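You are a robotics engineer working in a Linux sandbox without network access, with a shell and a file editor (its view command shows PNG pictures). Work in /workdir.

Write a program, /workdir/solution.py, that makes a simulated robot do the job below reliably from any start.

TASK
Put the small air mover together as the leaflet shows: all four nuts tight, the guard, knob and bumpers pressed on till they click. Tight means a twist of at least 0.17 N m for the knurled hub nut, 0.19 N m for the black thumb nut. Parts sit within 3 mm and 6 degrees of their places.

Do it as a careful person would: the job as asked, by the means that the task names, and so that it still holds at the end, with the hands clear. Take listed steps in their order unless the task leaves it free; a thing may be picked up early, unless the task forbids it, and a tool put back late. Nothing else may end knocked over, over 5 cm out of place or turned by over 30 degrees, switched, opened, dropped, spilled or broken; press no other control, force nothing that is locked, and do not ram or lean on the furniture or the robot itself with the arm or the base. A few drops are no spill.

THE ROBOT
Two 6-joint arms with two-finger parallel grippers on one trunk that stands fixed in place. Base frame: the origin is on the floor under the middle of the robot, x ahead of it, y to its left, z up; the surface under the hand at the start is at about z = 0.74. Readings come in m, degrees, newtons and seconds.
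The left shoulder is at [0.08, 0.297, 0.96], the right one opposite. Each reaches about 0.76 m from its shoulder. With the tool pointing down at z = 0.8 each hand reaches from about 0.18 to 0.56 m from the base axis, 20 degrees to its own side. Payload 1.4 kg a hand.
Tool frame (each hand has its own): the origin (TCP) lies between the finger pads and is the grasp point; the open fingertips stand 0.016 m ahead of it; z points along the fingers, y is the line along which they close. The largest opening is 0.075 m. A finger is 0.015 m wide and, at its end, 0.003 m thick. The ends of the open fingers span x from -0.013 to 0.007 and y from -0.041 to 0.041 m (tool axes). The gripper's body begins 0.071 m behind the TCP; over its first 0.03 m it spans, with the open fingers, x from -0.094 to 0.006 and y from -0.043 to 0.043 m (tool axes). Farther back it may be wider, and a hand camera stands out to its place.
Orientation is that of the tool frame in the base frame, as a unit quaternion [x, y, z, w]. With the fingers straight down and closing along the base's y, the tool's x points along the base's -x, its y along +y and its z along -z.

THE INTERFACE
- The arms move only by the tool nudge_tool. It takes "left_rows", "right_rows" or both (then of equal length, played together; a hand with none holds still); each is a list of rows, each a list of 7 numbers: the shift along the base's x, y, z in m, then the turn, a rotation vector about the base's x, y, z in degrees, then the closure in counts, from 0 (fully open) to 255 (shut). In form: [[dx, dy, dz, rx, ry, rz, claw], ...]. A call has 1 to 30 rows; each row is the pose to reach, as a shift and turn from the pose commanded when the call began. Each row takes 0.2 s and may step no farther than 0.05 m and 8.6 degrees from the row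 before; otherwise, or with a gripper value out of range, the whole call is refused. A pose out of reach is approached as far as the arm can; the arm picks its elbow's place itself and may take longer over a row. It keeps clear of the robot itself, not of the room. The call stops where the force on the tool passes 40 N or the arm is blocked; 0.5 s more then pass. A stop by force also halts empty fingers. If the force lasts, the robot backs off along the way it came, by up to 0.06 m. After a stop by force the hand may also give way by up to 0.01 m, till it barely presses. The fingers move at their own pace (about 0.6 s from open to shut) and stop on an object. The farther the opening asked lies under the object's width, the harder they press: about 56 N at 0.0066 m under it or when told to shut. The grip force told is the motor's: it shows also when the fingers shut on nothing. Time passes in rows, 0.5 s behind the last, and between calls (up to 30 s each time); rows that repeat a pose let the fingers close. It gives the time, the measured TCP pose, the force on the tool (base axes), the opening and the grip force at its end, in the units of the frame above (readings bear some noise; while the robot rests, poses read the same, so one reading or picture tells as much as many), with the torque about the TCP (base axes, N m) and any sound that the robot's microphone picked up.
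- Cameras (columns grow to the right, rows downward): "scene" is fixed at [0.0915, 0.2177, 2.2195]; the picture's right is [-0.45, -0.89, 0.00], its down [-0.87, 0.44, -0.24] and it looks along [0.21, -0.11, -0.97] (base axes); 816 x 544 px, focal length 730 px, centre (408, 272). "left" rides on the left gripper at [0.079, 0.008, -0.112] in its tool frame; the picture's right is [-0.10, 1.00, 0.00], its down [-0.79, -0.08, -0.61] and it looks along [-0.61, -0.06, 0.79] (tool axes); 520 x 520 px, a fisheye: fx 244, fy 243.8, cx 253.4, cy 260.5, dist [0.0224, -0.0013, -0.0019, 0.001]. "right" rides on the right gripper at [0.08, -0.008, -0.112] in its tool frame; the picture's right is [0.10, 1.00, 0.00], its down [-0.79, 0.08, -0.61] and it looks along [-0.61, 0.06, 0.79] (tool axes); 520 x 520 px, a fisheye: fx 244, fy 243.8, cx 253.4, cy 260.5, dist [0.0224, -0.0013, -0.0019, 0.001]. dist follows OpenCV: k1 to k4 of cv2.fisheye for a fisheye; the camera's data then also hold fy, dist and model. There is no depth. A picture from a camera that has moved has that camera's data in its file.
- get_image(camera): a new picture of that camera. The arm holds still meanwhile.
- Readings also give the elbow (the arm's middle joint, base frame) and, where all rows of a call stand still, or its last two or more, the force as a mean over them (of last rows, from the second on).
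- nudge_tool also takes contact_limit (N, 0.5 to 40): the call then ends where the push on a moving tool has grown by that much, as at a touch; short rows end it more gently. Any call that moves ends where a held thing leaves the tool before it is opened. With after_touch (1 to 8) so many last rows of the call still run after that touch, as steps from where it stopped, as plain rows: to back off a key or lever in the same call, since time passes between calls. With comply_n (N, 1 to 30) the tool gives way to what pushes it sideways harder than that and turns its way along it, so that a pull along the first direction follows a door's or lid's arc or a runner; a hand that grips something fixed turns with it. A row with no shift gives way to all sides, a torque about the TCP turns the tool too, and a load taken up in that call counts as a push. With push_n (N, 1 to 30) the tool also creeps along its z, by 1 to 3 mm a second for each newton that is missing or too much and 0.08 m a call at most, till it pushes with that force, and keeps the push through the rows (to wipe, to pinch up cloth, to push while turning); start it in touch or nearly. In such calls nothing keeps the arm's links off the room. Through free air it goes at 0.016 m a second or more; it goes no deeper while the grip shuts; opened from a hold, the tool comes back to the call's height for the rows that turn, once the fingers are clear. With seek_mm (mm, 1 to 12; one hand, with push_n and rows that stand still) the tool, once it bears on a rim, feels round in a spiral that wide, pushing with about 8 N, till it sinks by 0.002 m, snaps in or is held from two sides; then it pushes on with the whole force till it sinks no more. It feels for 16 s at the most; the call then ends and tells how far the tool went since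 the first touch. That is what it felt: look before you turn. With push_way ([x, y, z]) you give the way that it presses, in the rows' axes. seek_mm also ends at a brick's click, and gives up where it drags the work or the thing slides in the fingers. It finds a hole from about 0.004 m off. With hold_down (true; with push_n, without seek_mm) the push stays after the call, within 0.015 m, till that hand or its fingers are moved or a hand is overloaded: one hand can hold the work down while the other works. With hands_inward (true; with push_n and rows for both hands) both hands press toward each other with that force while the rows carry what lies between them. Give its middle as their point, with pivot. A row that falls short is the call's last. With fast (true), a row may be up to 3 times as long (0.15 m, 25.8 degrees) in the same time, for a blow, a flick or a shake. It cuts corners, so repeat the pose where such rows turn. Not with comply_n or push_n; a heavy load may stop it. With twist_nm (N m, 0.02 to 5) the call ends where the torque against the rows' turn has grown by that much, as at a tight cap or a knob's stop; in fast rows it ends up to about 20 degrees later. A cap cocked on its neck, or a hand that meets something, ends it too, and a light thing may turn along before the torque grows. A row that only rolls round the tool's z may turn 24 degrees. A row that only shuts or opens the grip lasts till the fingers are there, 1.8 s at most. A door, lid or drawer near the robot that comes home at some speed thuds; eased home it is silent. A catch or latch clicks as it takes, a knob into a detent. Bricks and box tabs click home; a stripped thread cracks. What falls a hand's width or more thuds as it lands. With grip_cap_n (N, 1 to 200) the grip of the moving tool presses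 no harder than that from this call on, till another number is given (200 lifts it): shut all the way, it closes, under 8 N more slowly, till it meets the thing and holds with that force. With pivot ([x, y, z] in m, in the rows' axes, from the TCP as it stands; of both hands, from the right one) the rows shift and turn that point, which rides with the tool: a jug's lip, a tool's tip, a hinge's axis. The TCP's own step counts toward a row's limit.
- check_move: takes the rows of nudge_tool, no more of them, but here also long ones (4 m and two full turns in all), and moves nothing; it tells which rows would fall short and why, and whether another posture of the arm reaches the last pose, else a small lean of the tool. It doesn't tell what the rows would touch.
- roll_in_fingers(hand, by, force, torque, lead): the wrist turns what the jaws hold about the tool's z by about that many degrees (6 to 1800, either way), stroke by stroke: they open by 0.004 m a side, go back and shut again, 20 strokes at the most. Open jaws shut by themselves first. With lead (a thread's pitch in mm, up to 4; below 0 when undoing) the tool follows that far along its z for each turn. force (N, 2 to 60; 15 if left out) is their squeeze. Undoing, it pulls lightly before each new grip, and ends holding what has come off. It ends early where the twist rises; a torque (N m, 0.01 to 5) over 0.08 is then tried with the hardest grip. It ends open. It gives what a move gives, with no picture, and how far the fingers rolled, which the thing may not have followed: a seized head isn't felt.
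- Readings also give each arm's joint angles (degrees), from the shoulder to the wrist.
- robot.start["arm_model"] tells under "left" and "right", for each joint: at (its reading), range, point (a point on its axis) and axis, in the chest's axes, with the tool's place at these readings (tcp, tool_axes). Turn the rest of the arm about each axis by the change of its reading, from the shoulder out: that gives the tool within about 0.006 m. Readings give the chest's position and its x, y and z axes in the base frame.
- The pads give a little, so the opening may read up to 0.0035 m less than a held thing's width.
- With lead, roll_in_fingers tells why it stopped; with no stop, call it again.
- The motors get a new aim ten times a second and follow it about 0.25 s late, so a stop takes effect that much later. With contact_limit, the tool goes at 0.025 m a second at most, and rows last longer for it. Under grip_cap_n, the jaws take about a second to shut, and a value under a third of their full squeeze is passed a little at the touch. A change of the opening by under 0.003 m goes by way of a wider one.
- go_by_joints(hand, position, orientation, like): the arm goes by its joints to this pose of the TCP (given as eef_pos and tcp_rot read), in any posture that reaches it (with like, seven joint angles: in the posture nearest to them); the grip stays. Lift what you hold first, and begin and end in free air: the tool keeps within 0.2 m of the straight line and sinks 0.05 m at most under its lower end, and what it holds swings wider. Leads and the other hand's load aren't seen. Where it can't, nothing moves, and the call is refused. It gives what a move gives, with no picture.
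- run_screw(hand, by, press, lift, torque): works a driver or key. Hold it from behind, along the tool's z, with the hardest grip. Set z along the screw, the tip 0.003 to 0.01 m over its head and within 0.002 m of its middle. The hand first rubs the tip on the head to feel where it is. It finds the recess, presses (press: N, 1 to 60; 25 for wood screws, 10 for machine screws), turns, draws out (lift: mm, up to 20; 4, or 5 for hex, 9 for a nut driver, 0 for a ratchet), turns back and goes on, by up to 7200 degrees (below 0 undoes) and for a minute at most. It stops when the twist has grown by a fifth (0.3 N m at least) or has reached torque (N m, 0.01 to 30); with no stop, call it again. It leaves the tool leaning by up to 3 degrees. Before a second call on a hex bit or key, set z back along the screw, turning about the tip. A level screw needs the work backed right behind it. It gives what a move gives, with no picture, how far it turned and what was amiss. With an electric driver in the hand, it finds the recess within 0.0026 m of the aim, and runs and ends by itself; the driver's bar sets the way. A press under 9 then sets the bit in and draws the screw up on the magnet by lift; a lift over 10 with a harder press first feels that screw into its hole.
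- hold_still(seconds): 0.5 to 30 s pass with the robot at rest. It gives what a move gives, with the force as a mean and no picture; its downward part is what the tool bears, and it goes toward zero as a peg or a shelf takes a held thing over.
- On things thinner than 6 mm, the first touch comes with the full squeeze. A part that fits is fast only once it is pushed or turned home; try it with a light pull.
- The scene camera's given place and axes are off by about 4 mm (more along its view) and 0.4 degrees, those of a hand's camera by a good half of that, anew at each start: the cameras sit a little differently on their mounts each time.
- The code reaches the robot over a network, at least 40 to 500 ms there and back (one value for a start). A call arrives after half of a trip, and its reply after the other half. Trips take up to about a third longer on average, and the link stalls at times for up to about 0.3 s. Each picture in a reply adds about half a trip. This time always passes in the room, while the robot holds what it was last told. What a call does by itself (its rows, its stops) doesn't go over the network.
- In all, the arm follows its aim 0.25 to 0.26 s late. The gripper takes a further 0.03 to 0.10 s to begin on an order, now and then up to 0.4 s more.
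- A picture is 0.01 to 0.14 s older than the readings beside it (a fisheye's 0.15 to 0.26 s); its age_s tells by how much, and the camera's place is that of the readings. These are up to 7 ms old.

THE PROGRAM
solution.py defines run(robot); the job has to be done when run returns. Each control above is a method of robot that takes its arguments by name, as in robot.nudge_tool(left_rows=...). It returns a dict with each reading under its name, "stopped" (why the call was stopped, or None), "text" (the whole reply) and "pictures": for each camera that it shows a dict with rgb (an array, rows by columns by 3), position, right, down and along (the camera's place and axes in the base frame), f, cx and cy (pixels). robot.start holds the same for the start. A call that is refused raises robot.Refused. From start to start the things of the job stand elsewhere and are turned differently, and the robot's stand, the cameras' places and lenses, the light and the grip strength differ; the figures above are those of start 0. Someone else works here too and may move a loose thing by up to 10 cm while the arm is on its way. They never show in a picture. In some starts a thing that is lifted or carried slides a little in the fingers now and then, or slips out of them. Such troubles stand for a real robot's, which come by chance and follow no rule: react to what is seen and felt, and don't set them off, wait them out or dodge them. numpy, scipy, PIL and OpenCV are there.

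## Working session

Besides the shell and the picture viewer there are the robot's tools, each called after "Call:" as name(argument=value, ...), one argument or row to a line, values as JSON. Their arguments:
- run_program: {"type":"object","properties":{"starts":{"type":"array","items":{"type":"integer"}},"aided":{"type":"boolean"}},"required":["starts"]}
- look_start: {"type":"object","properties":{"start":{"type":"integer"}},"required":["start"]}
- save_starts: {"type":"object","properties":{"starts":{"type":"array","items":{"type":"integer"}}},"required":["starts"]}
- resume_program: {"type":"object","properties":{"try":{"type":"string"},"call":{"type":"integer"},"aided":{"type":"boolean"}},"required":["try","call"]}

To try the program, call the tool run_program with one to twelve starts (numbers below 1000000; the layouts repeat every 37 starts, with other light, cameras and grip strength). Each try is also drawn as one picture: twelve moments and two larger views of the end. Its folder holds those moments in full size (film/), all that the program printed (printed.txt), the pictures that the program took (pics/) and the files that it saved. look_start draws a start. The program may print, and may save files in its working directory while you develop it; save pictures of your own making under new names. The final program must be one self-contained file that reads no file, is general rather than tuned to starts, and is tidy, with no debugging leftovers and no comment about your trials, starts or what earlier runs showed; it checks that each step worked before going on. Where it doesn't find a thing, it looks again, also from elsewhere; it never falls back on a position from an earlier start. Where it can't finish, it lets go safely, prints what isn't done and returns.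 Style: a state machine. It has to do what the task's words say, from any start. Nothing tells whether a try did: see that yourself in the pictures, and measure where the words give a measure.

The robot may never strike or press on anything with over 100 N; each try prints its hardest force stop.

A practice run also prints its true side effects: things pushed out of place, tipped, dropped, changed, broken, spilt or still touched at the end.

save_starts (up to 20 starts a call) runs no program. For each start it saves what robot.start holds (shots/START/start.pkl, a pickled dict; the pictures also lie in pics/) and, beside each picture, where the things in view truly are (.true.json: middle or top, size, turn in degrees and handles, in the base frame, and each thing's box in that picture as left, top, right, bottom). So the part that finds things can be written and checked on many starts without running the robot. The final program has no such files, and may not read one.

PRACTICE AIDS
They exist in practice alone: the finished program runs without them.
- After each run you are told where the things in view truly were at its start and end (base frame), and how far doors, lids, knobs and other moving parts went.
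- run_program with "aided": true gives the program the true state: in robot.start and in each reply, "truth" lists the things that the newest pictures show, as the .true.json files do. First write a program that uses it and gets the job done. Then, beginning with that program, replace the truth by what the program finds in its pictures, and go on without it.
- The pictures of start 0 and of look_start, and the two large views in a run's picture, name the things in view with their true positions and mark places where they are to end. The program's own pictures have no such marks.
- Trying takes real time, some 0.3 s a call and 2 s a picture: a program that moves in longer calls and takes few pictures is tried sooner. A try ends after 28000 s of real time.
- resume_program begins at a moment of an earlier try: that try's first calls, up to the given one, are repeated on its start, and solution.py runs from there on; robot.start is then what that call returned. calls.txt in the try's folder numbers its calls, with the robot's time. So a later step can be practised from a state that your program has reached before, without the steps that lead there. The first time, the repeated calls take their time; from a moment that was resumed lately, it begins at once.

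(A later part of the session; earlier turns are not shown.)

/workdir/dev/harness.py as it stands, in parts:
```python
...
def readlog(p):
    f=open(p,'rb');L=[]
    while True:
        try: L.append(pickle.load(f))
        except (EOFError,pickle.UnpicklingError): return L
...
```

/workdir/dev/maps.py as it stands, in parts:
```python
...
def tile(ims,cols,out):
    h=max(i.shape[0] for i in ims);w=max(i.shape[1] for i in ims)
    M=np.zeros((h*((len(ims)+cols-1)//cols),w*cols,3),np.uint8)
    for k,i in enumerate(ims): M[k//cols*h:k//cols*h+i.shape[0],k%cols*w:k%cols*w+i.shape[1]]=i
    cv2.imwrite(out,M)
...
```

Call:
run_program(
  starts=[0,1,2,3,4,5,6,7,8,9,10,11],
  aided=true,
)

```text
start 0: the program ran to its end; ended at 38 s after 25 calls; force stops 0; side effects: none; picture: runs/014_start0/film.png
truly, at the start (base frame, m): lower fan shell middle [0.451, 0.027, 0.792], turned -90.0 degrees; rubber motor mount middle [0.372, 0.235, 0.747], turned 97.0 degrees; rubber motor mount middle [0.33, 0.488, 0.747], turned 113.0 degrees; rubber motor mount middle [0.426, 0.234, 0.747], turned 141.0 degrees; fan motor middle [0.379, -0.174, 0.771], turned -73.0 degrees; white impeller middle [0.569, -0.191, 0.754], turned 30.0 degrees; green capacitor middle [0.732, -0.371, 0.763], turned 116.0 degrees; snout grille middle [0.585, -0.335, 0.784], turned -90.0 degrees; upper fan shell middle [0.572, 0.329, 0.771], turned -85.0 degrees; knurled hub nut middle [0.319, -0.267, 0.747], turned 5.0 degrees; inlet guard middle [0.386, -0.419, 0.753], turned 92.0 degrees; yellow speed knob middle [0.619, 0.111, 0.749], turned 24.0 degrees; black thumb nut middle [0.417, 0.49, 0.748], turned -3.0 degrees; black thumb nut middle [0.362, 0.179, 0.748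], turned -93.0 degrees; black thumb nut middle [0.297, 0.062, 0.748], turned -55.0 degrees; rubber bumper middle [0.328, 0.359, 0.749], turned 121.0 degrees
truly, at the end (base frame, m): lower fan shell middle [0.451, 0.027, 0.792], turned -90.0 degrees; rubber motor mount middle [0.372, 0.235, 0.747], turned 97.0 degrees; rubber motor mount middle [0.33, 0.488, 0.747], turned 113.0 degrees; rubber motor mount middle [0.426, 0.234, 0.747], turned 141.0 degrees; fan motor middle [0.379, -0.174, 0.771], turned -73.0 degrees; white impeller middle [0.569, -0.191, 0.754], turned 30.0 degrees; green capacitor middle [0.732, -0.371, 0.763], turned 116.0 degrees; snout grille middle [0.585, -0.335, 0.784], turned -90.0 degrees; upper fan shell middle [0.572, 0.329, 0.771], turned -85.0 degrees; knurled hub nut middle [0.319, -0.267, 0.747], turned 5.0 degrees; inlet guard middle [0.386, -0.419, 0.753], turned 92.0 degrees; yellow speed knob middle [0.619, 0.111, 0.749], turned 24.0 degrees; black thumb nut middle [0.417, 0.49, 0.748], turned -3.0 degrees; black thumb nut middle [0.362, 0.179, 0.748], turned -93.0 degrees; black thumb nut middle [0.297, 0.062, 0.748], turned -55.0 degrees; rubber bumper middle [0.328, 0.359, 0.749], turned 121.0 degrees
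  #22 t36 r 11r [ 137.98 -255.23  -14.13] 35d c0.0  -> [ 495.7 -504.4  920.8] F[-6.7  2.7 -0.9] Mz0.05 g74.9/0  
  #24 t38 r 9r [-227.9    29.17   41.5 ] 21d c0.0  -> [ 265.6 -476.6  960.6] F[ 2.5 -2.4  1.2] Mz0.0 g74.9/0  
END calls 25 real 74 cpu 2

start 1: the program ran to its end; ended at 37 s after 25 calls; force stops 0; side effects: none; picture: runs/014_start1/film.png
truly, at the start (base frame, m): lower fan shell middle [0.385, -0.078, 0.792], turned -89.0 degrees; rubber motor mount middle [0.308, 0.101, 0.747], turned -76.0 degrees; rubber motor mount middle [0.271, 0.29, 0.747], turned -141.0 degrees; rubber motor mount middle [0.353, 0.097, 0.747], turned -170.0 degrees; fan motor middle [0.307, -0.321, 0.771], turned -140.0 degrees; white impeller middle [0.521, -0.322, 0.754], turned -103.0 degrees; green capacitor middle [0.352, -0.43, 0.763], turned 79.0 degrees; snout grille middle [0.535, -0.435, 0.784], turned -90.0 degrees; upper fan shell middle [0.476, 0.237, 0.771], turned -90.0 degrees; knurled hub nut middle [0.403, -0.288, 0.747], turned -176.0 degrees; inlet guard middle [0.392, -0.547, 0.753], turned -70.0 degrees; yellow speed knob middle [0.541, 0.059, 0.749], turned -60.0 degrees; black thumb nut middle [0.3, 0.181, 0.748], turned -179.0 degrees; black thumb nut middle [0.593, 0.074, 0.748], turned 66.0 degrees; black thumb nut middle [0.437, 0.084, 0.748], turned -37.0 degrees; rubber bumper middle [0.243, 0.154, 0.749], turned -41.0 degrees
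truly, at the end (base frame, m): lower fan shell middle [0.385, -0.078, 0.792], turned -89.0 degrees; rubber motor mount middle [0.308, 0.101, 0.747], turned -76.0 degrees; rubber motor mount middle [0.271, 0.29, 0.747], turned -141.0 degrees; rubber motor mount middle [0.353, 0.097, 0.747], turned -170.0 degrees; fan motor middle [0.307, -0.321, 0.771], turned -140.0 degrees; white impeller middle [0.521, -0.322, 0.754], turned -103.0 degrees; green capacitor middle [0.352, -0.43, 0.763], turned 79.0 degrees; snout grille middle [0.535, -0.435, 0.784], turned -90.0 degrees; upper fan shell middle [0.476, 0.237, 0.771], turned -90.0 degrees; knurled hub nut middle [0.403, -0.288, 0.747], turned -176.0 degrees; inlet guard middle [0.392, -0.547, 0.753], turned -70.0 degrees; yellow speed knob middle [0.541, 0.059, 0.749], turned -60.0 degrees; black thumb nut middle [0.3, 0.181, 0.748], turned -179.0 degrees; black thumb nut middle [0.593, 0.074, 0.748], turned 66.0 degrees; black thumb nut middle [0.437, 0.084, 0.748], turned -37.0 degrees; rubber bumper middle [0.243, 0.154, 0.749], turned -41.0 degrees
  #22 t34 r 11r [ 139.75 -255.87  -10.  ] 35d c0.0  -> [ 496.2 -504.7  922.5] F[-4.7  2.3 -0.2] Mz0.0 g75.1/0  
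  #24 t37 r 9r [-228.42   29.41   39.79] 21d c0.0  -> [ 268.2 -475.9  959.6] F[ 3.4 -2.   0.6] Mz0.02 g75.1/0  
END calls 25 real 75 cpu 2

start 2: the program ran to its end; ended at 49 s after 25 calls; force stops 0; side effects: none; picture: runs/014_start2/film.png
truly, at the start (base frame, m): lower fan shell middle [0.574, -0.033, 0.792], turned 177.0 degrees; rubber motor mount middle [0.379, 0.4, 0.747], turned 134.0 degrees; rubber motor mount middle [0.481, 0.368, 0.747], turned 123.0 degrees; rubber motor mount middle [0.436, 0.113, 0.747], turned -180.0 degrees; fan motor middle [0.409, -0.299, 0.771], turned 176.0 degrees; white impeller middle [0.581, -0.266, 0.754], turned -17.0 degrees; green capacitor middle [0.567, -0.475, 0.763], turned 1.0 degrees; snout grille middle [0.635, -0.435, 0.784], turned -90.0 degrees; upper fan shell middle [0.582, 0.222, 0.771], turned -92.0 degrees; knurled hub nut middle [0.337, -0.09, 0.747], turned -179.0 degrees; inlet guard middle [0.467, -0.457, 0.753], turned -179.0 degrees; yellow speed knob middle [0.392, 0.205, 0.749], turned 92.0 degrees; black thumb nut middle [0.414, -0.087, 0.748], turned -70.0 degrees; black thumb nut middle [0.425, 0.282, 0.748], turned 129.0 degrees; black thumb nut middle [0.39, 0.045, 0.748], turned 64.0 degrees; rubber bumper middle [0.435, 0.409, 0.749], turned -52.0 degrees
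truly, at the end (base frame, m): lower fan shell middle [0.574, -0.033, 0.792], turned 177.0 degrees; rubber motor mount middle [0.379, 0.4, 0.747], turned 134.0 degrees; rubber motor mount middle [0.481, 0.368, 0.747], turned 123.0 degrees; rubber motor mount middle [0.436, 0.113, 0.747], turned -180.0 degrees; fan motor middle [0.409, -0.299, 0.771], turned 176.0 degrees; white impeller middle [0.581, -0.266, 0.754], turned -17.0 degrees; green capacitor middle [0.567, -0.475, 0.763], turned 1.0 degrees; snout grille middle [0.635, -0.435, 0.784], turned -90.0 degrees; upper fan shell middle [0.582, 0.222, 0.771], turned -92.0 degrees; knurled hub nut middle [0.337, -0.09, 0.747], turned -179.0 degrees; inlet guard middle [0.467, -0.457, 0.753], turned -179.0 degrees; yellow speed knob middle [0.392, 0.205, 0.749], turned 92.0 degrees; black thumb nut middle [0.414, -0.087, 0.748], turned -70.0 degrees; black thumb nut middle [0.425, 0.282, 0.748], turned 129.0 degrees; black thumb nut middle [0.39, 0.045, 0.748], turned 64.0 degrees; rubber bumper middle [0.435, 0.409, 0.749], turned -52.0 degrees
  #22 t44 r 11r [ 139.59 -254.95  -10.  ] 35d c0.0  -> [ 497.3 -504.2  922.4] F[-5.2  2.9 -1. ] Mz-0.01 g74.9/0  
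  #24 t48 r 9r [-228.2   29.3   40. ] 21d c0.0  -> [ 269.6 -475.6  960.7] F[ 4.4 -1.5  1.3] Mz0.0 g74.9/0  
END calls 25 real 81 cpu 2

start 3: the program ran to its end; ended at 38 s after 25 calls; force stops 0; side effects: none; picture: runs/014_start3/film.png
truly, at the start (base frame, m): lower fan shell middle [0.533, -0.123, 0.792], turned 88.0 degrees; rubber motor mount middle [0.54, 0.242, 0.747], turned 80.0 degrees; rubber motor mount middle [0.363, -0.094, 0.747], turned -58.0 degrees; rubber motor mount middle [0.301, -0.057, 0.747], turned -155.0 degrees; fan motor middle [0.325, -0.522, 0.771], turned -55.0 degrees; white impeller middle [0.431, -0.33, 0.754], turned 86.0 degrees; green capacitor middle [0.318, -0.391, 0.763], turned -68.0 degrees; snout grille middle [0.585, -0.485, 0.784], turned -90.0 degrees; upper fan shell middle [0.707, 0.205, 0.771], turned -3.0 degrees; knurled hub nut middle [0.318, -0.323, 0.747], turned -12.0 degrees; inlet guard middle [0.492, -0.568, 0.753], turned 81.0 degrees; yellow speed knob middle [0.372, -0.173, 0.749], turned -139.0 degrees; black thumb nut middle [0.446, 0.271, 0.748], turned 121.0 degrees; black thumb nut middle [0.351, 0.028, 0.748], turned -84.0 degrees; black thumb nut middle [0.479, 0.093, 0.748], turned 58.0 degrees; rubber bumper middle [0.36, 0.096, 0.749], turned -7.0 degrees
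truly, at the end (base frame, m): lower fan shell middle [0.533, -0.123, 0.792], turned 88.0 degrees; rubber motor mount middle [0.54, 0.242, 0.747], turned 80.0 degrees; rubber motor mount middle [0.363, -0.094, 0.747], turned -58.0 degrees; fan motor middle [0.325, -0.522, 0.771], turned -55.0 degrees; white impeller middle [0.431, -0.33, 0.754], turned 86.0 degrees; green capacitor middle [0.318, -0.391, 0.763], turned -68.0 degrees; snout grille middle [0.585, -0.485, 0.784], turned -90.0 degrees; upper fan shell middle [0.707, 0.205, 0.771], turned -3.0 degrees; knurled hub nut middle [0.318, -0.323, 0.747], turned -12.0 degrees; inlet guard middle [0.492, -0.568, 0.753], turned 81.0 degrees; yellow speed knob middle [0.372, -0.173, 0.749], turned -139.0 degrees; black thumb nut middle [0.446, 0.271, 0.748], turned 121.0 degrees; black thumb nut middle [0.479, 0.093, 0.748], turned 58.0 degrees; rubber bumper middle [0.36, 0.096, 0.749], turned -7.0 degrees; rubber bumper middle [0.296, -0.19, 0.749], turned 90.0 degrees; rubber bumper middle [0.494, 0.239, 0.749], turned 124.0 degrees
  #22 t35 r 11r [ 139.99 -254.88   -9.89] 35d c0.0  -> [ 496.4 -504.4  922.9] F[ 1.3 -0.4  0.5] Mz0.05 g75.1/0  
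  #24 t37 r 9r [-228.2   29.3   40. ] 21d c0.0  -> [ 267.3 -475.   960.6] F[ 3.  -2.7  0.6] Mz-0.02 g75.1/0  
END calls 25 real 61 cpu 2

start 4: the program ran to its end; ended at 47 s after 25 calls; force stops 0; side effects: none; picture: runs/014_start4/film.png
truly, at the start (base frame, m): lower fan shell middle [0.401, -0.073, 0.792], turned -90.0 degrees; rubber motor mount middle [0.378, 0.286, 0.747], turned 150.0 degrees; rubber motor mount middle [0.307, 0.245, 0.747], turned -116.0 degrees; rubber motor mount middle [0.267, 0.267, 0.747], turned -102.0 degrees; fan motor middle [0.356, -0.27, 0.771], turned -94.0 degrees; white impeller middle [0.591, -0.276, 0.754], turned -88.0 degrees; green capacitor middle [0.34, -0.412, 0.763], turned -167.0 degrees; snout grille middle [0.535, -0.435, 0.784], turned -90.0 degrees; upper fan shell middle [0.581, 0.244, 0.771], turned -157.0 degrees; knurled hub nut middle [0.49, -0.319, 0.747], turned -119.0 degrees; inlet guard middle [0.463, -0.567, 0.753], turned 136.0 degrees; yellow speed knob middle [0.242, 0.019, 0.749], turned -49.0 degrees; black thumb nut middle [0.385, 0.169, 0.748], turned 119.0 degrees; black thumb nut middle [0.303, 0.367, 0.748], turned -140.0 degrees; black thumb nut middle [0.563, 0.04, 0.748], turned -166.0 degrees; rubber bumper middle [0.302, 0.073, 0.749], turned -6.0 degrees
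truly, at the end (base frame, m): lower fan shell middle [0.401, -0.073, 0.792], turned -90.0 degrees; rubber motor mount middle [0.378, 0.286, 0.747], turned 150.0 degrees; rubber motor mount middle [0.307, 0.245, 0.747], turned -116.0 degrees; rubber motor mount middle [0.267, 0.267, 0.747], turned -102.0 degrees; fan motor middle [0.356, -0.27, 0.771], turned -94.0 degrees; white impeller middle [0.591, -0.276, 0.754], turned -88.0 degrees; green capacitor middle [0.34, -0.412, 0.763], turned -167.0 degrees; snout grille middle [0.535, -0.435, 0.784], turned -90.0 degrees; upper fan shell middle [0.581, 0.244, 0.771], turned -157.0 degrees; knurled hub nut middle [0.49, -0.319, 0.747], turned -119.0 degrees; inlet guard middle [0.463, -0.567, 0.753], turned 136.0 degrees; yellow speed knob middle [0.242, 0.019, 0.749], turned -49.0 degrees; black thumb nut middle [0.385, 0.169, 0.748], turned 119.0 degrees; black thumb nut middle [0.303, 0.367, 0.748], turned -140.0 degrees; black thumb nut middle [0.563, 0.04, 0.748], turned -166.0 degrees; rubber bumper middle [0.302, 0.073, 0.749], turned -6.0 degrees
  #22 t43 r 11r [ 139.73 -254.73   -8.33] 35d c0.0  -> [ 494.7 -503.   921.1] F[-5.9  2.7 -1.2] Mz0.05 g75.1/0  
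  #24 t46 r 9r [-226.56   28.54   41.16] 21d c0.0  -> [ 268.8 -473.7  961.7] F[ 2.7 -3.6  0.9] Mz0.07 g75.1/0  
END calls 25 real 76 cpu 2

start 5: the program ran to its end; ended at 37 s after 25 calls; force stops 0; side effects: none; picture: runs/014_start5/film.png
truly, at the start (base frame, m): lower fan shell middle [0.401, -0.023, 0.792], turned -90.0 degrees; rubber motor mount middle [0.467, 0.482, 0.747], turned -13.0 degrees; rubber motor mount middle [0.315, 0.123, 0.747], turned 64.0 degrees; rubber motor mount middle [0.357, 0.467, 0.747], turned -64.0 degrees; fan motor middle [0.327, -0.222, 0.771], turned -52.0 degrees; white impeller middle [0.537, -0.223, 0.754], turned -85.0 degrees; green capacitor middle [0.402, -0.501, 0.763], turned -47.0 degrees; snout grille middle [0.535, -0.385, 0.784], turned -90.0 degrees; upper fan shell middle [0.476, 0.287, 0.771], turned -90.0 degrees; knurled hub nut middle [0.253, -0.125, 0.747], turned -106.0 degrees; inlet guard middle [0.41, -0.401, 0.753], turned -95.0 degrees; yellow speed knob middle [0.304, 0.333, 0.749], turned -45.0 degrees; black thumb nut middle [0.416, 0.136, 0.748], turned 155.0 degrees; black thumb nut middle [0.588, 0.011, 0.748], turned 70.0 degrees; black thumb nut middle [0.582, 0.133, 0.748], turned -5.0 degrees; rubber bumper middle [0.383, 0.531, 0.749], turned 103.0 degrees
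truly, at the end (base frame, m): lower fan shell middle [0.401, -0.023, 0.792], turned -90.0 degrees; rubber motor mount middle [0.467, 0.482, 0.747], turned -13.0 degrees; rubber motor mount middle [0.315, 0.123, 0.747], turned 64.0 degrees; rubber motor mount middle [0.357, 0.467, 0.747], turned -64.0 degrees; fan motor middle [0.327, -0.222, 0.771], turned -52.0 degrees; white impeller middle [0.537, -0.223, 0.754], turned -85.0 degrees; green capacitor middle [0.402, -0.501, 0.763], turned -47.0 degrees; snout grille middle [0.535, -0.385, 0.784], turned -90.0 degrees; upper fan shell middle [0.476, 0.287, 0.771], turned -90.0 degrees; knurled hub nut middle [0.253, -0.125, 0.747], turned -106.0 degrees; inlet guard middle [0.41, -0.401, 0.753], turned -95.0 degrees; yellow speed knob middle [0.304, 0.333, 0.749], turned -45.0 degrees; black thumb nut middle [0.416, 0.136, 0.748], turned 155.0 degrees; black thumb nut middle [0.588, 0.011, 0.748], turned 70.0 degrees; black thumb nut middle [0.582, 0.133, 0.748], turned -5.0 degrees; rubber bumper middle [0.383, 0.531, 0.749], turned 103.0 degrees
  #22 t34 r 11r [ 137.88 -254.05  -11.61] 35d c0.0  -> [ 496.9 -502.9  924.3] F[-6.7  2.6 -0.8] Mz-0.01 g74.8/0  
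  #24 t37 r 9r [-228.63   28.69   38.  ] 21d c0.0  -> [ 268.1 -475.3  959.6] F[ 4.  -2.5  0.7] Mz-0.04 g74.8/0  
END calls 25 real 69 cpu 2

start 6: the program ran to its end; ended at 39 s after 25 calls; force stops 0; side effects: none; picture: runs/014_start6/film.png
truly, at the start (base frame, m): lower fan shell middle [0.544, -0.032, 0.792], turned -93.0 degrees; rubber motor mount middle [0.526, 0.438, 0.747], turned -19.0 degrees; rubber motor mount middle [0.65, 0.466, 0.747], turned 143.0 degrees; rubber motor mount middle [0.465, 0.512, 0.747], turned -80.0 degrees; fan motor middle [0.484, -0.245, 0.771], turned 8.0 degrees; white impeller middle [0.645, -0.254, 0.754], turned -110.0 degrees; green capacitor middle [0.401, -0.387, 0.763], turned -18.0 degrees; snout grille middle [0.685, -0.385, 0.784], turned -90.0 degrees; upper fan shell middle [0.62, 0.28, 0.771], turned -86.0 degrees; knurled hub nut middle [0.462, -0.362, 0.747], turned -149.0 degrees; inlet guard middle [0.562, -0.486, 0.753], turned 81.0 degrees; yellow speed knob middle [0.388, 0.067, 0.749], turned 54.0 degrees; black thumb nut middle [0.41, 0.41, 0.748], turned -56.0 degrees; black thumb nut middle [0.598, 0.124, 0.748], turned 30.0 degrees; black thumb nut middle [0.44, 0.137, 0.748], turned -113.0 degrees; rubber bumper middle [0.395, 0.281, 0.749], turned -163.0 degrees
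truly, at the end (base frame, m): lower fan shell middle [0.544, -0.032, 0.792], turned -93.0 degrees; rubber motor mount middle [0.526, 0.438, 0.747], turned -19.0 degrees; rubber motor mount middle [0.65, 0.466, 0.747], turned 143.0 degrees; rubber motor mount middle [0.465, 0.512, 0.747], turned -80.0 degrees; fan motor middle [0.484, -0.245, 0.771], turned 8.0 degrees; white impeller middle [0.645, -0.254, 0.754], turned -110.0 degrees; green capacitor middle [0.401, -0.387, 0.763], turned -18.0 degrees; snout grille middle [0.685, -0.385, 0.784], turned -90.0 degrees; upper fan shell middle [0.62, 0.28, 0.771], turned -86.0 degrees; knurled hub nut middle [0.462, -0.362, 0.747], turned -149.0 degrees; inlet guard middle [0.562, -0.486, 0.753], turned 81.0 degrees; yellow speed knob middle [0.388, 0.067, 0.749], turned 54.0 degrees; black thumb nut middle [0.41, 0.41, 0.748], turned -56.0 degrees; black thumb nut middle [0.598, 0.124, 0.748], turned 30.0 degrees; black thumb nut middle [0.44, 0.137, 0.748], turned -113.0 degrees; rubber bumper middle [0.395, 0.281, 0.749], turned -163.0 degrees
  #22 t36 r 11r [ 139.9  -256.72  -10.  ] 35d c0.0  -> [ 496.2 -503.6  921.1] F[-7.1  2.7 -1.8] Mz0.04 g74.9/0  
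  #24 t38 r 9r [-228.     29.21   41.19] 21d c0.0  -> [ 270.4 -474.8  960.8] F[ 3.  -1.7  1.6] Mz0.02 g74.9/0  
END calls 25 real 75 cpu 2

start 7: the program ran to its end; ended at 37 s after 25 calls; force stops 0; side effects: none; picture: runs/014_start7/film.png
truly, at the start (base frame, m): lower fan shell middle [0.49, -0.087, 0.792], turned -94.0 degrees; rubber motor mount middle [0.327, 0.16, 0.747], turned 9.0 degrees; rubber motor mount middle [0.288, 0.238, 0.747], turned -62.0 degrees; rubber motor mount middle [0.509, 0.083, 0.747], turned 162.0 degrees; fan motor middle [0.404, -0.29, 0.771], turned 76.0 degrees; white impeller middle [0.576, -0.316, 0.754], turned 125.0 degrees; green capacitor middle [0.304, -0.468, 0.763], turned -86.0 degrees; snout grille middle [0.585, -0.435, 0.784], turned -90.0 degrees; upper fan shell middle [0.539, 0.358, 0.771], turned -73.0 degrees; knurled hub nut middle [0.301, -0.179, 0.747], turned 85.0 degrees; inlet guard middle [0.391, -0.437, 0.753], turned -89.0 degrees; yellow speed knob middle [0.439, 0.103, 0.749], turned -160.0 degrees; black thumb nut middle [0.304, 0.291, 0.748], turned -38.0 degrees; black thumb nut middle [0.586, 0.083, 0.748], turned 133.0 degrees; black thumb nut middle [0.485, 0.164, 0.748], turned 137.0 degrees; rubber bumper middle [0.372, 0.232, 0.749], turned -92.0 degrees
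truly, at the end (base frame, m): lower fan shell middle [0.49, -0.087, 0.792], turned -94.0 degrees; rubber motor mount middle [0.327, 0.16, 0.747], turned 9.0 degrees; rubber motor mount middle [0.288, 0.238, 0.747], turned -62.0 degrees; rubber motor mount middle [0.509, 0.083, 0.747], turned 162.0 degrees; fan motor middle [0.404, -0.29, 0.771], turned 76.0 degrees; white impeller middle [0.576, -0.316, 0.754], turned 125.0 degrees; green capacitor middle [0.304, -0.468, 0.763], turned -86.0 degrees; snout grille middle [0.585, -0.435, 0.784], turned -90.0 degrees; upper fan shell middle [0.539, 0.358, 0.771], turned -73.0 degrees; knurled hub nut middle [0.301, -0.179, 0.747], turned 85.0 degrees; inlet guard middle [0.391, -0.437, 0.753], turned -89.0 degrees; yellow speed knob middle [0.439, 0.103, 0.749], turned -160.0 degrees; black thumb nut middle [0.304, 0.291, 0.748], turned -38.0 degrees; black thumb nut middle [0.586, 0.083, 0.748], turned 133.0 degrees; black thumb nut middle [0.485, 0.164, 0.748], turned 137.0 degrees; rubber bumper middle [0.372, 0.232, 0.749], turned -92.0 degrees
  #22 t34 r 11r [ 139.55 -254.74  -10.  ] 35d c0.0  -> [ 494.9 -503.8  920.2] F[ 1.8 -0.9  0.6] Mz-0.01 g75.0/0  
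  #24 t36 r 9r [-228.13   29.28   40.08] 21d c0.0  -> [ 268.1 -474.1  960.1] F[ 2.  -1.6  0.6] Mz-0.02 g75.0/0  
END calls 25 real 60 cpu 2

start 8: the program ran to its end; ended at 38 s after 25 calls; force stops 0; side effects: none; picture: runs/014_start8/film.png
truly, at the start (base frame, m): lower fan shell middle [0.501, -0.123, 0.792], turned -90.0 degrees; rubber motor mount middle [0.566, 0.165, 0.747], turned -114.0 degrees; rubber motor mount middle [0.406, 0.204, 0.747], turned 12.0 degrees; rubber motor mount middle [0.411, 0.38, 0.747], turned -118.0 degrees; fan motor middle [0.465, -0.353, 0.771], turned -50.0 degrees; white impeller middle [0.632, -0.328, 0.754], turned 92.0 degrees; green capacitor middle [0.754, -0.434, 0.763], turned 176.0 degrees; snout grille middle [0.635, -0.485, 0.784], turned -90.0 degrees; upper fan shell middle [0.647, 0.327, 0.771], turned 91.0 degrees; knurled hub nut middle [0.349, -0.275, 0.747], turned 154.0 degrees; inlet guard middle [0.492, -0.515, 0.753], turned 51.0 degrees; yellow speed knob middle [0.346, -0.098, 0.749], turned 12.0 degrees; black thumb nut middle [0.502, 0.234, 0.748], turned 136.0 degrees; black thumb nut middle [0.675, 0.155, 0.748], turned 171.0 degrees; black thumb nut middle [0.581, 0.035, 0.748], turned -132.0 degrees; rubber bumper middle [0.381, 0.027, 0.749], turned -48.0 degrees
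truly, at the end (base frame, m): lower fan shell middle [0.501, -0.123, 0.792], turned -90.0 degrees; rubber motor mount middle [0.566, 0.165, 0.747], turned -114.0 degrees; rubber motor mount middle [0.406, 0.204, 0.747], turned 12.0 degrees; rubber motor mount middle [0.411, 0.38, 0.747], turned -118.0 degrees; fan motor middle [0.465, -0.353, 0.771], turned -50.0 degrees; white impeller middle [0.632, -0.328, 0.754], turned 92.0 degrees; green capacitor middle [0.754, -0.434, 0.763], turned 176.0 degrees; snout grille middle [0.635, -0.485, 0.784], turned -90.0 degrees; upper fan shell middle [0.647, 0.327, 0.771], turned 91.0 degrees; knurled hub nut middle [0.349, -0.275, 0.747], turned 154.0 degrees; inlet guard middle [0.492, -0.515, 0.753], turned 51.0 degrees; yellow speed knob middle [0.346, -0.098, 0.749], turned 12.0 degrees; black thumb nut middle [0.502, 0.234, 0.748], turned 136.0 degrees; black thumb nut middle [0.675, 0.155, 0.748], turned 171.0 degrees; black thumb nut middle [0.581, 0.035, 0.748], turned -132.0 degrees; rubber bumper middle [0.381, 0.027, 0.749], turned -48.0 degrees
  #22 t35 r 11r [ 140.84 -254.51   -9.66] 35d c0.0  -> [ 496.3 -502.4  922.2] F[-4.1  0.8 -0.6] Mz-0.05 g74.8/0  
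  #24 t38 r 9r [-227.65   28.99   40.09] 21d c0.0  -> [ 269.4 -473.4  960.3] F[ 4.3 -2.8  1. ] Mz-0.06 g74.8/0  
END calls 25 real 74 cpu 2

start 9: the program ran to its end; ended at 38 s after 25 calls; force stops 0; side effects: none; picture: runs/014_start9/film.png
truly, at the start (base frame, m): lower fan shell middle [0.478, -0.022, 0.792], turned -90.0 degrees; rubber motor mount middle [0.344, 0.374, 0.747], turned -18.0 degrees; rubber motor mount middle [0.416, 0.131, 0.747], turned 55.0 degrees; rubber motor mount middle [0.36, 0.53, 0.747], turned 110.0 degrees; fan motor middle [0.47, -0.215, 0.771], turned 104.0 degrees; white impeller middle [0.648, -0.257, 0.754], turned -82.0 degrees; green capacitor middle [0.577, -0.425, 0.763], turned 43.0 degrees; snout grille middle [0.635, -0.385, 0.784], turned -90.0 degrees; upper fan shell middle [0.643, 0.343, 0.771], turned -86.0 degrees; knurled hub nut middle [0.528, -0.325, 0.747], turned 96.0 degrees; inlet guard middle [0.419, -0.459, 0.753], turned -122.0 degrees; yellow speed knob middle [0.707, 0.117, 0.749], turned -86.0 degrees; black thumb nut middle [0.46, 0.556, 0.748], turned -139.0 degrees; black thumb nut middle [0.535, 0.164, 0.748], turned -64.0 degrees; black thumb nut middle [0.63, 0.072, 0.748], turned -12.0 degrees; rubber bumper middle [0.389, 0.179, 0.749], turned 78.0 degrees
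truly, at the end (base frame, m): lower fan shell middle [0.478, -0.022, 0.792], turned -90.0 degrees; rubber motor mount middle [0.344, 0.374, 0.747], turned -18.0 degrees; rubber motor mount middle [0.416, 0.131, 0.747], turned 55.0 degrees; rubber motor mount middle [0.36, 0.53, 0.747], turned 110.0 degrees; fan motor middle [0.47, -0.215, 0.771], turned 104.0 degrees; white impeller middle [0.648, -0.257, 0.754], turned -82.0 degrees; green capacitor middle [0.577, -0.425, 0.763], turned 43.0 degrees; snout grille middle [0.635, -0.385, 0.784], turned -90.0 degrees; upper fan shell middle [0.643, 0.343, 0.771], turned -86.0 degrees; knurled hub nut middle [0.528, -0.325, 0.747], turned 96.0 degrees; inlet guard middle [0.419, -0.459, 0.753], turned -122.0 degrees; yellow speed knob middle [0.707, 0.117, 0.749], turned -86.0 degrees; black thumb nut middle [0.46, 0.556, 0.748], turned -139.0 degrees; black thumb nut middle [0.535, 0.164, 0.748], turned -64.0 degrees; black thumb nut middle [0.63, 0.072, 0.748], turned -12.0 degrees; rubber bumper middle [0.389, 0.179, 0.749], turned 78.0 degrees
  #22 t35 r 11r [ 141.91 -254.54   -8.15] 35d c0.0  -> [ 493.7 -506.4  919.6] F[-6.   3.8 -1.4] Mz-0.05 g75.2/0  
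  #24 t37 r 9r [-226.11   30.88   41.83] 21d c0.0  -> [ 268.1 -477.   961.2] F[ 3.4 -2.4  0.8] Mz-0.06 g75.2/0  
END calls 25 real 63 cpu 2

start 10: the program ran to its end; ended at 43 s after 25 calls; force stops 0; side effects: none; picture: runs/014_start10/film.png
truly, at the start (base frame, m): lower fan shell middle [0.645, -0.118, 0.792], turned 178.0 degrees; rubber motor mount middle [0.461, 0.35, 0.747], turned -100.0 degrees; rubber motor mount middle [0.655, 0.366, 0.747], turned 138.0 degrees; rubber motor mount middle [0.44, 0.061, 0.747], turned 72.0 degrees; fan motor middle [0.487, -0.318, 0.771], turned 86.0 degrees; white impeller middle [0.631, -0.351, 0.754], turned -179.0 degrees; green capacitor middle [0.519, -0.424, 0.763], turned -64.0 degrees; snout grille middle [0.685, -0.435, 0.784], turned -90.0 degrees; upper fan shell middle [0.673, 0.21, 0.771], turned -173.0 degrees; knurled hub nut middle [0.48, -0.103, 0.747], turned 96.0 degrees; inlet guard middle [0.476, -0.563, 0.753], turned -80.0 degrees; yellow speed knob middle [0.582, 0.052, 0.749], turned -175.0 degrees; black thumb nut middle [0.467, 0.267, 0.748], turned -176.0 degrees; black thumb nut middle [0.397, -0.1, 0.748], turned -125.0 degrees; black thumb nut middle [0.441, 0.447, 0.748], turned -133.0 degrees; rubber bumper middle [0.502, 0.446, 0.749], turned 50.0 degrees
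truly, at the end (base frame, m): lower fan shell middle [0.645, -0.118, 0.792], turned 178.0 degrees; rubber motor mount middle [0.461, 0.35, 0.747], turned -100.0 degrees; rubber motor mount middle [0.655, 0.366, 0.747], turned 138.0 degrees; rubber motor mount middle [0.44, 0.061, 0.747], turned 72.0 degrees; fan motor middle [0.487, -0.318, 0.771], turned 86.0 degrees; white impeller middle [0.631, -0.351, 0.754], turned -179.0 degrees; green capacitor middle [0.519, -0.424, 0.763], turned -64.0 degrees; snout grille middle [0.685, -0.435, 0.784], turned -90.0 degrees; upper fan shell middle [0.673, 0.21, 0.771], turned -173.0 degrees; knurled hub nut middle [0.48, -0.103, 0.747], turned 96.0 degrees; inlet guard middle [0.476, -0.563, 0.753], turned -80.0 degrees; yellow speed knob middle [0.582, 0.052, 0.749], turned -175.0 degrees; black thumb nut middle [0.467, 0.267, 0.748], turned -176.0 degrees; black thumb nut middle [0.397, -0.1, 0.748], turned -125.0 degrees; black thumb nut middle [0.441, 0.447, 0.748], turned -133.0 degrees; rubber bumper middle [0.502, 0.446, 0.749], turned 50.0 degrees
  #22 t39 r 11r [ 139.68 -254.49   -9.96] 35d c0.0  -> [ 496.3 -504.6  922.6] F[-6.8  3.4 -1.1] Mz0.0 g75.2/0  
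  #24 t42 r 9r [-228.44   29.42   39.68] 21d c0.0  -> [ 267.9 -475.3  959.1] F[ 3.4 -2.9  1. ] Mz0.04 g75.2/0  
END calls 25 real 68 cpu 2

start 11: the program ran to its end; ended at 37 s after 25 calls; force stops 0; side effects: none; picture: runs/014_start11/film.png
truly, at the start (base frame, m): lower fan shell middle [0.421, -0.086, 0.792], turned -87.0 degrees; rubber motor mount middle [0.385, 0.353, 0.747], turned -44.0 degrees; rubber motor mount middle [0.243, 0.414, 0.747], turned -84.0 degrees; rubber motor mount middle [0.479, 0.094, 0.747], turned 65.0 degrees; fan motor middle [0.355, -0.283, 0.771], turned 76.0 degrees; white impeller middle [0.518, -0.302, 0.754], turned 84.0 degrees; green capacitor middle [0.251, -0.415, 0.763], turned -12.0 degrees; snout grille middle [0.535, -0.435, 0.784], turned -90.0 degrees; upper fan shell middle [0.661, 0.313, 0.771], turned 95.0 degrees; knurled hub nut middle [0.409, -0.407, 0.747], turned 136.0 degrees; inlet guard middle [0.365, -0.552, 0.753], turned 53.0 degrees; yellow speed knob middle [0.289, 0.359, 0.749], turned 1.0 degrees; black thumb nut middle [0.486, 0.183, 0.748], turned -95.0 degrees; black thumb nut middle [0.287, 0.075, 0.748], turned 82.0 degrees; black thumb nut middle [0.249, -0.069, 0.748], turned -179.0 degrees; rubber bumper middle [0.426, 0.415, 0.749], turned -83.0 degrees
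truly, at the end (base frame, m): lower fan shell middle [0.421, -0.086, 0.792], turned -87.0 degrees; rubber motor mount middle [0.385, 0.353, 0.747], turned -44.0 degrees; rubber motor mount middle [0.243, 0.414, 0.747], turned -84.0 degrees; rubber motor mount middle [0.479, 0.094, 0.747], turned 65.0 degrees; fan motor middle [0.355, -0.283, 0.771], turned 76.0 degrees; white impeller middle [0.518, -0.302, 0.754], turned 84.0 degrees; green capacitor middle [0.251, -0.415, 0.763], turned -12.0 degrees; snout grille middle [0.535, -0.435, 0.784], turned -90.0 degrees; upper fan shell middle [0.661, 0.313, 0.771], turned 95.0 degrees; knurled hub nut middle [0.409, -0.407, 0.747], turned 136.0 degrees; inlet guard middle [0.365, -0.552, 0.753], turned 53.0 degrees; yellow speed knob middle [0.289, 0.359, 0.749], turned 1.0 degrees; black thumb nut middle [0.486, 0.183, 0.748], turned -95.0 degrees; black thumb nut middle [0.287, 0.075, 0.748], turned 82.0 degrees; black thumb nut middle [0.249, -0.069, 0.748], turned -179.0 degrees; rubber bumper middle [0.426, 0.415, 0.749], turned -83.0 degrees
  #22 t34 r 11r [ 139.58 -253.99   -8.58] 35d c0.0  -> [ 495.5 -504.1  921.1] F[-6.5  4.1 -1.6] Mz-0.07 g75.2/0  
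  #24 t37 r 9r [-227.61   29.03   41.18] 21d c0.0  -> [ 269.1 -474.9  961.7] F[ 3.  -2.1  1.7] Mz-0.03 g75.2/0  
END calls 25 real 70 cpu 2
```

```bash
cd /workdir; cat > dev/mont.py <<'E'
from harness import *
from maps import tile
ims=[]
for f in sys.argv[2:]:
    for e in readlog(f'/workdir/runs/{f}/log.pkl'):
        if e['name']=='get_image': ims.append(cv2.resize(e['r']['pictures'][e['args']['camera']]['rgb'][:,:,::-1],None,fx=float(sys.argv[1]),fy=float(sys.argv[1]),interpolation=cv2.INTER_AREA))
tile(ims,6,'/workdir/v/a.png')
E
cd dev; python mont.py .5 014_start2 014_start9
```

```text
(no output)
```

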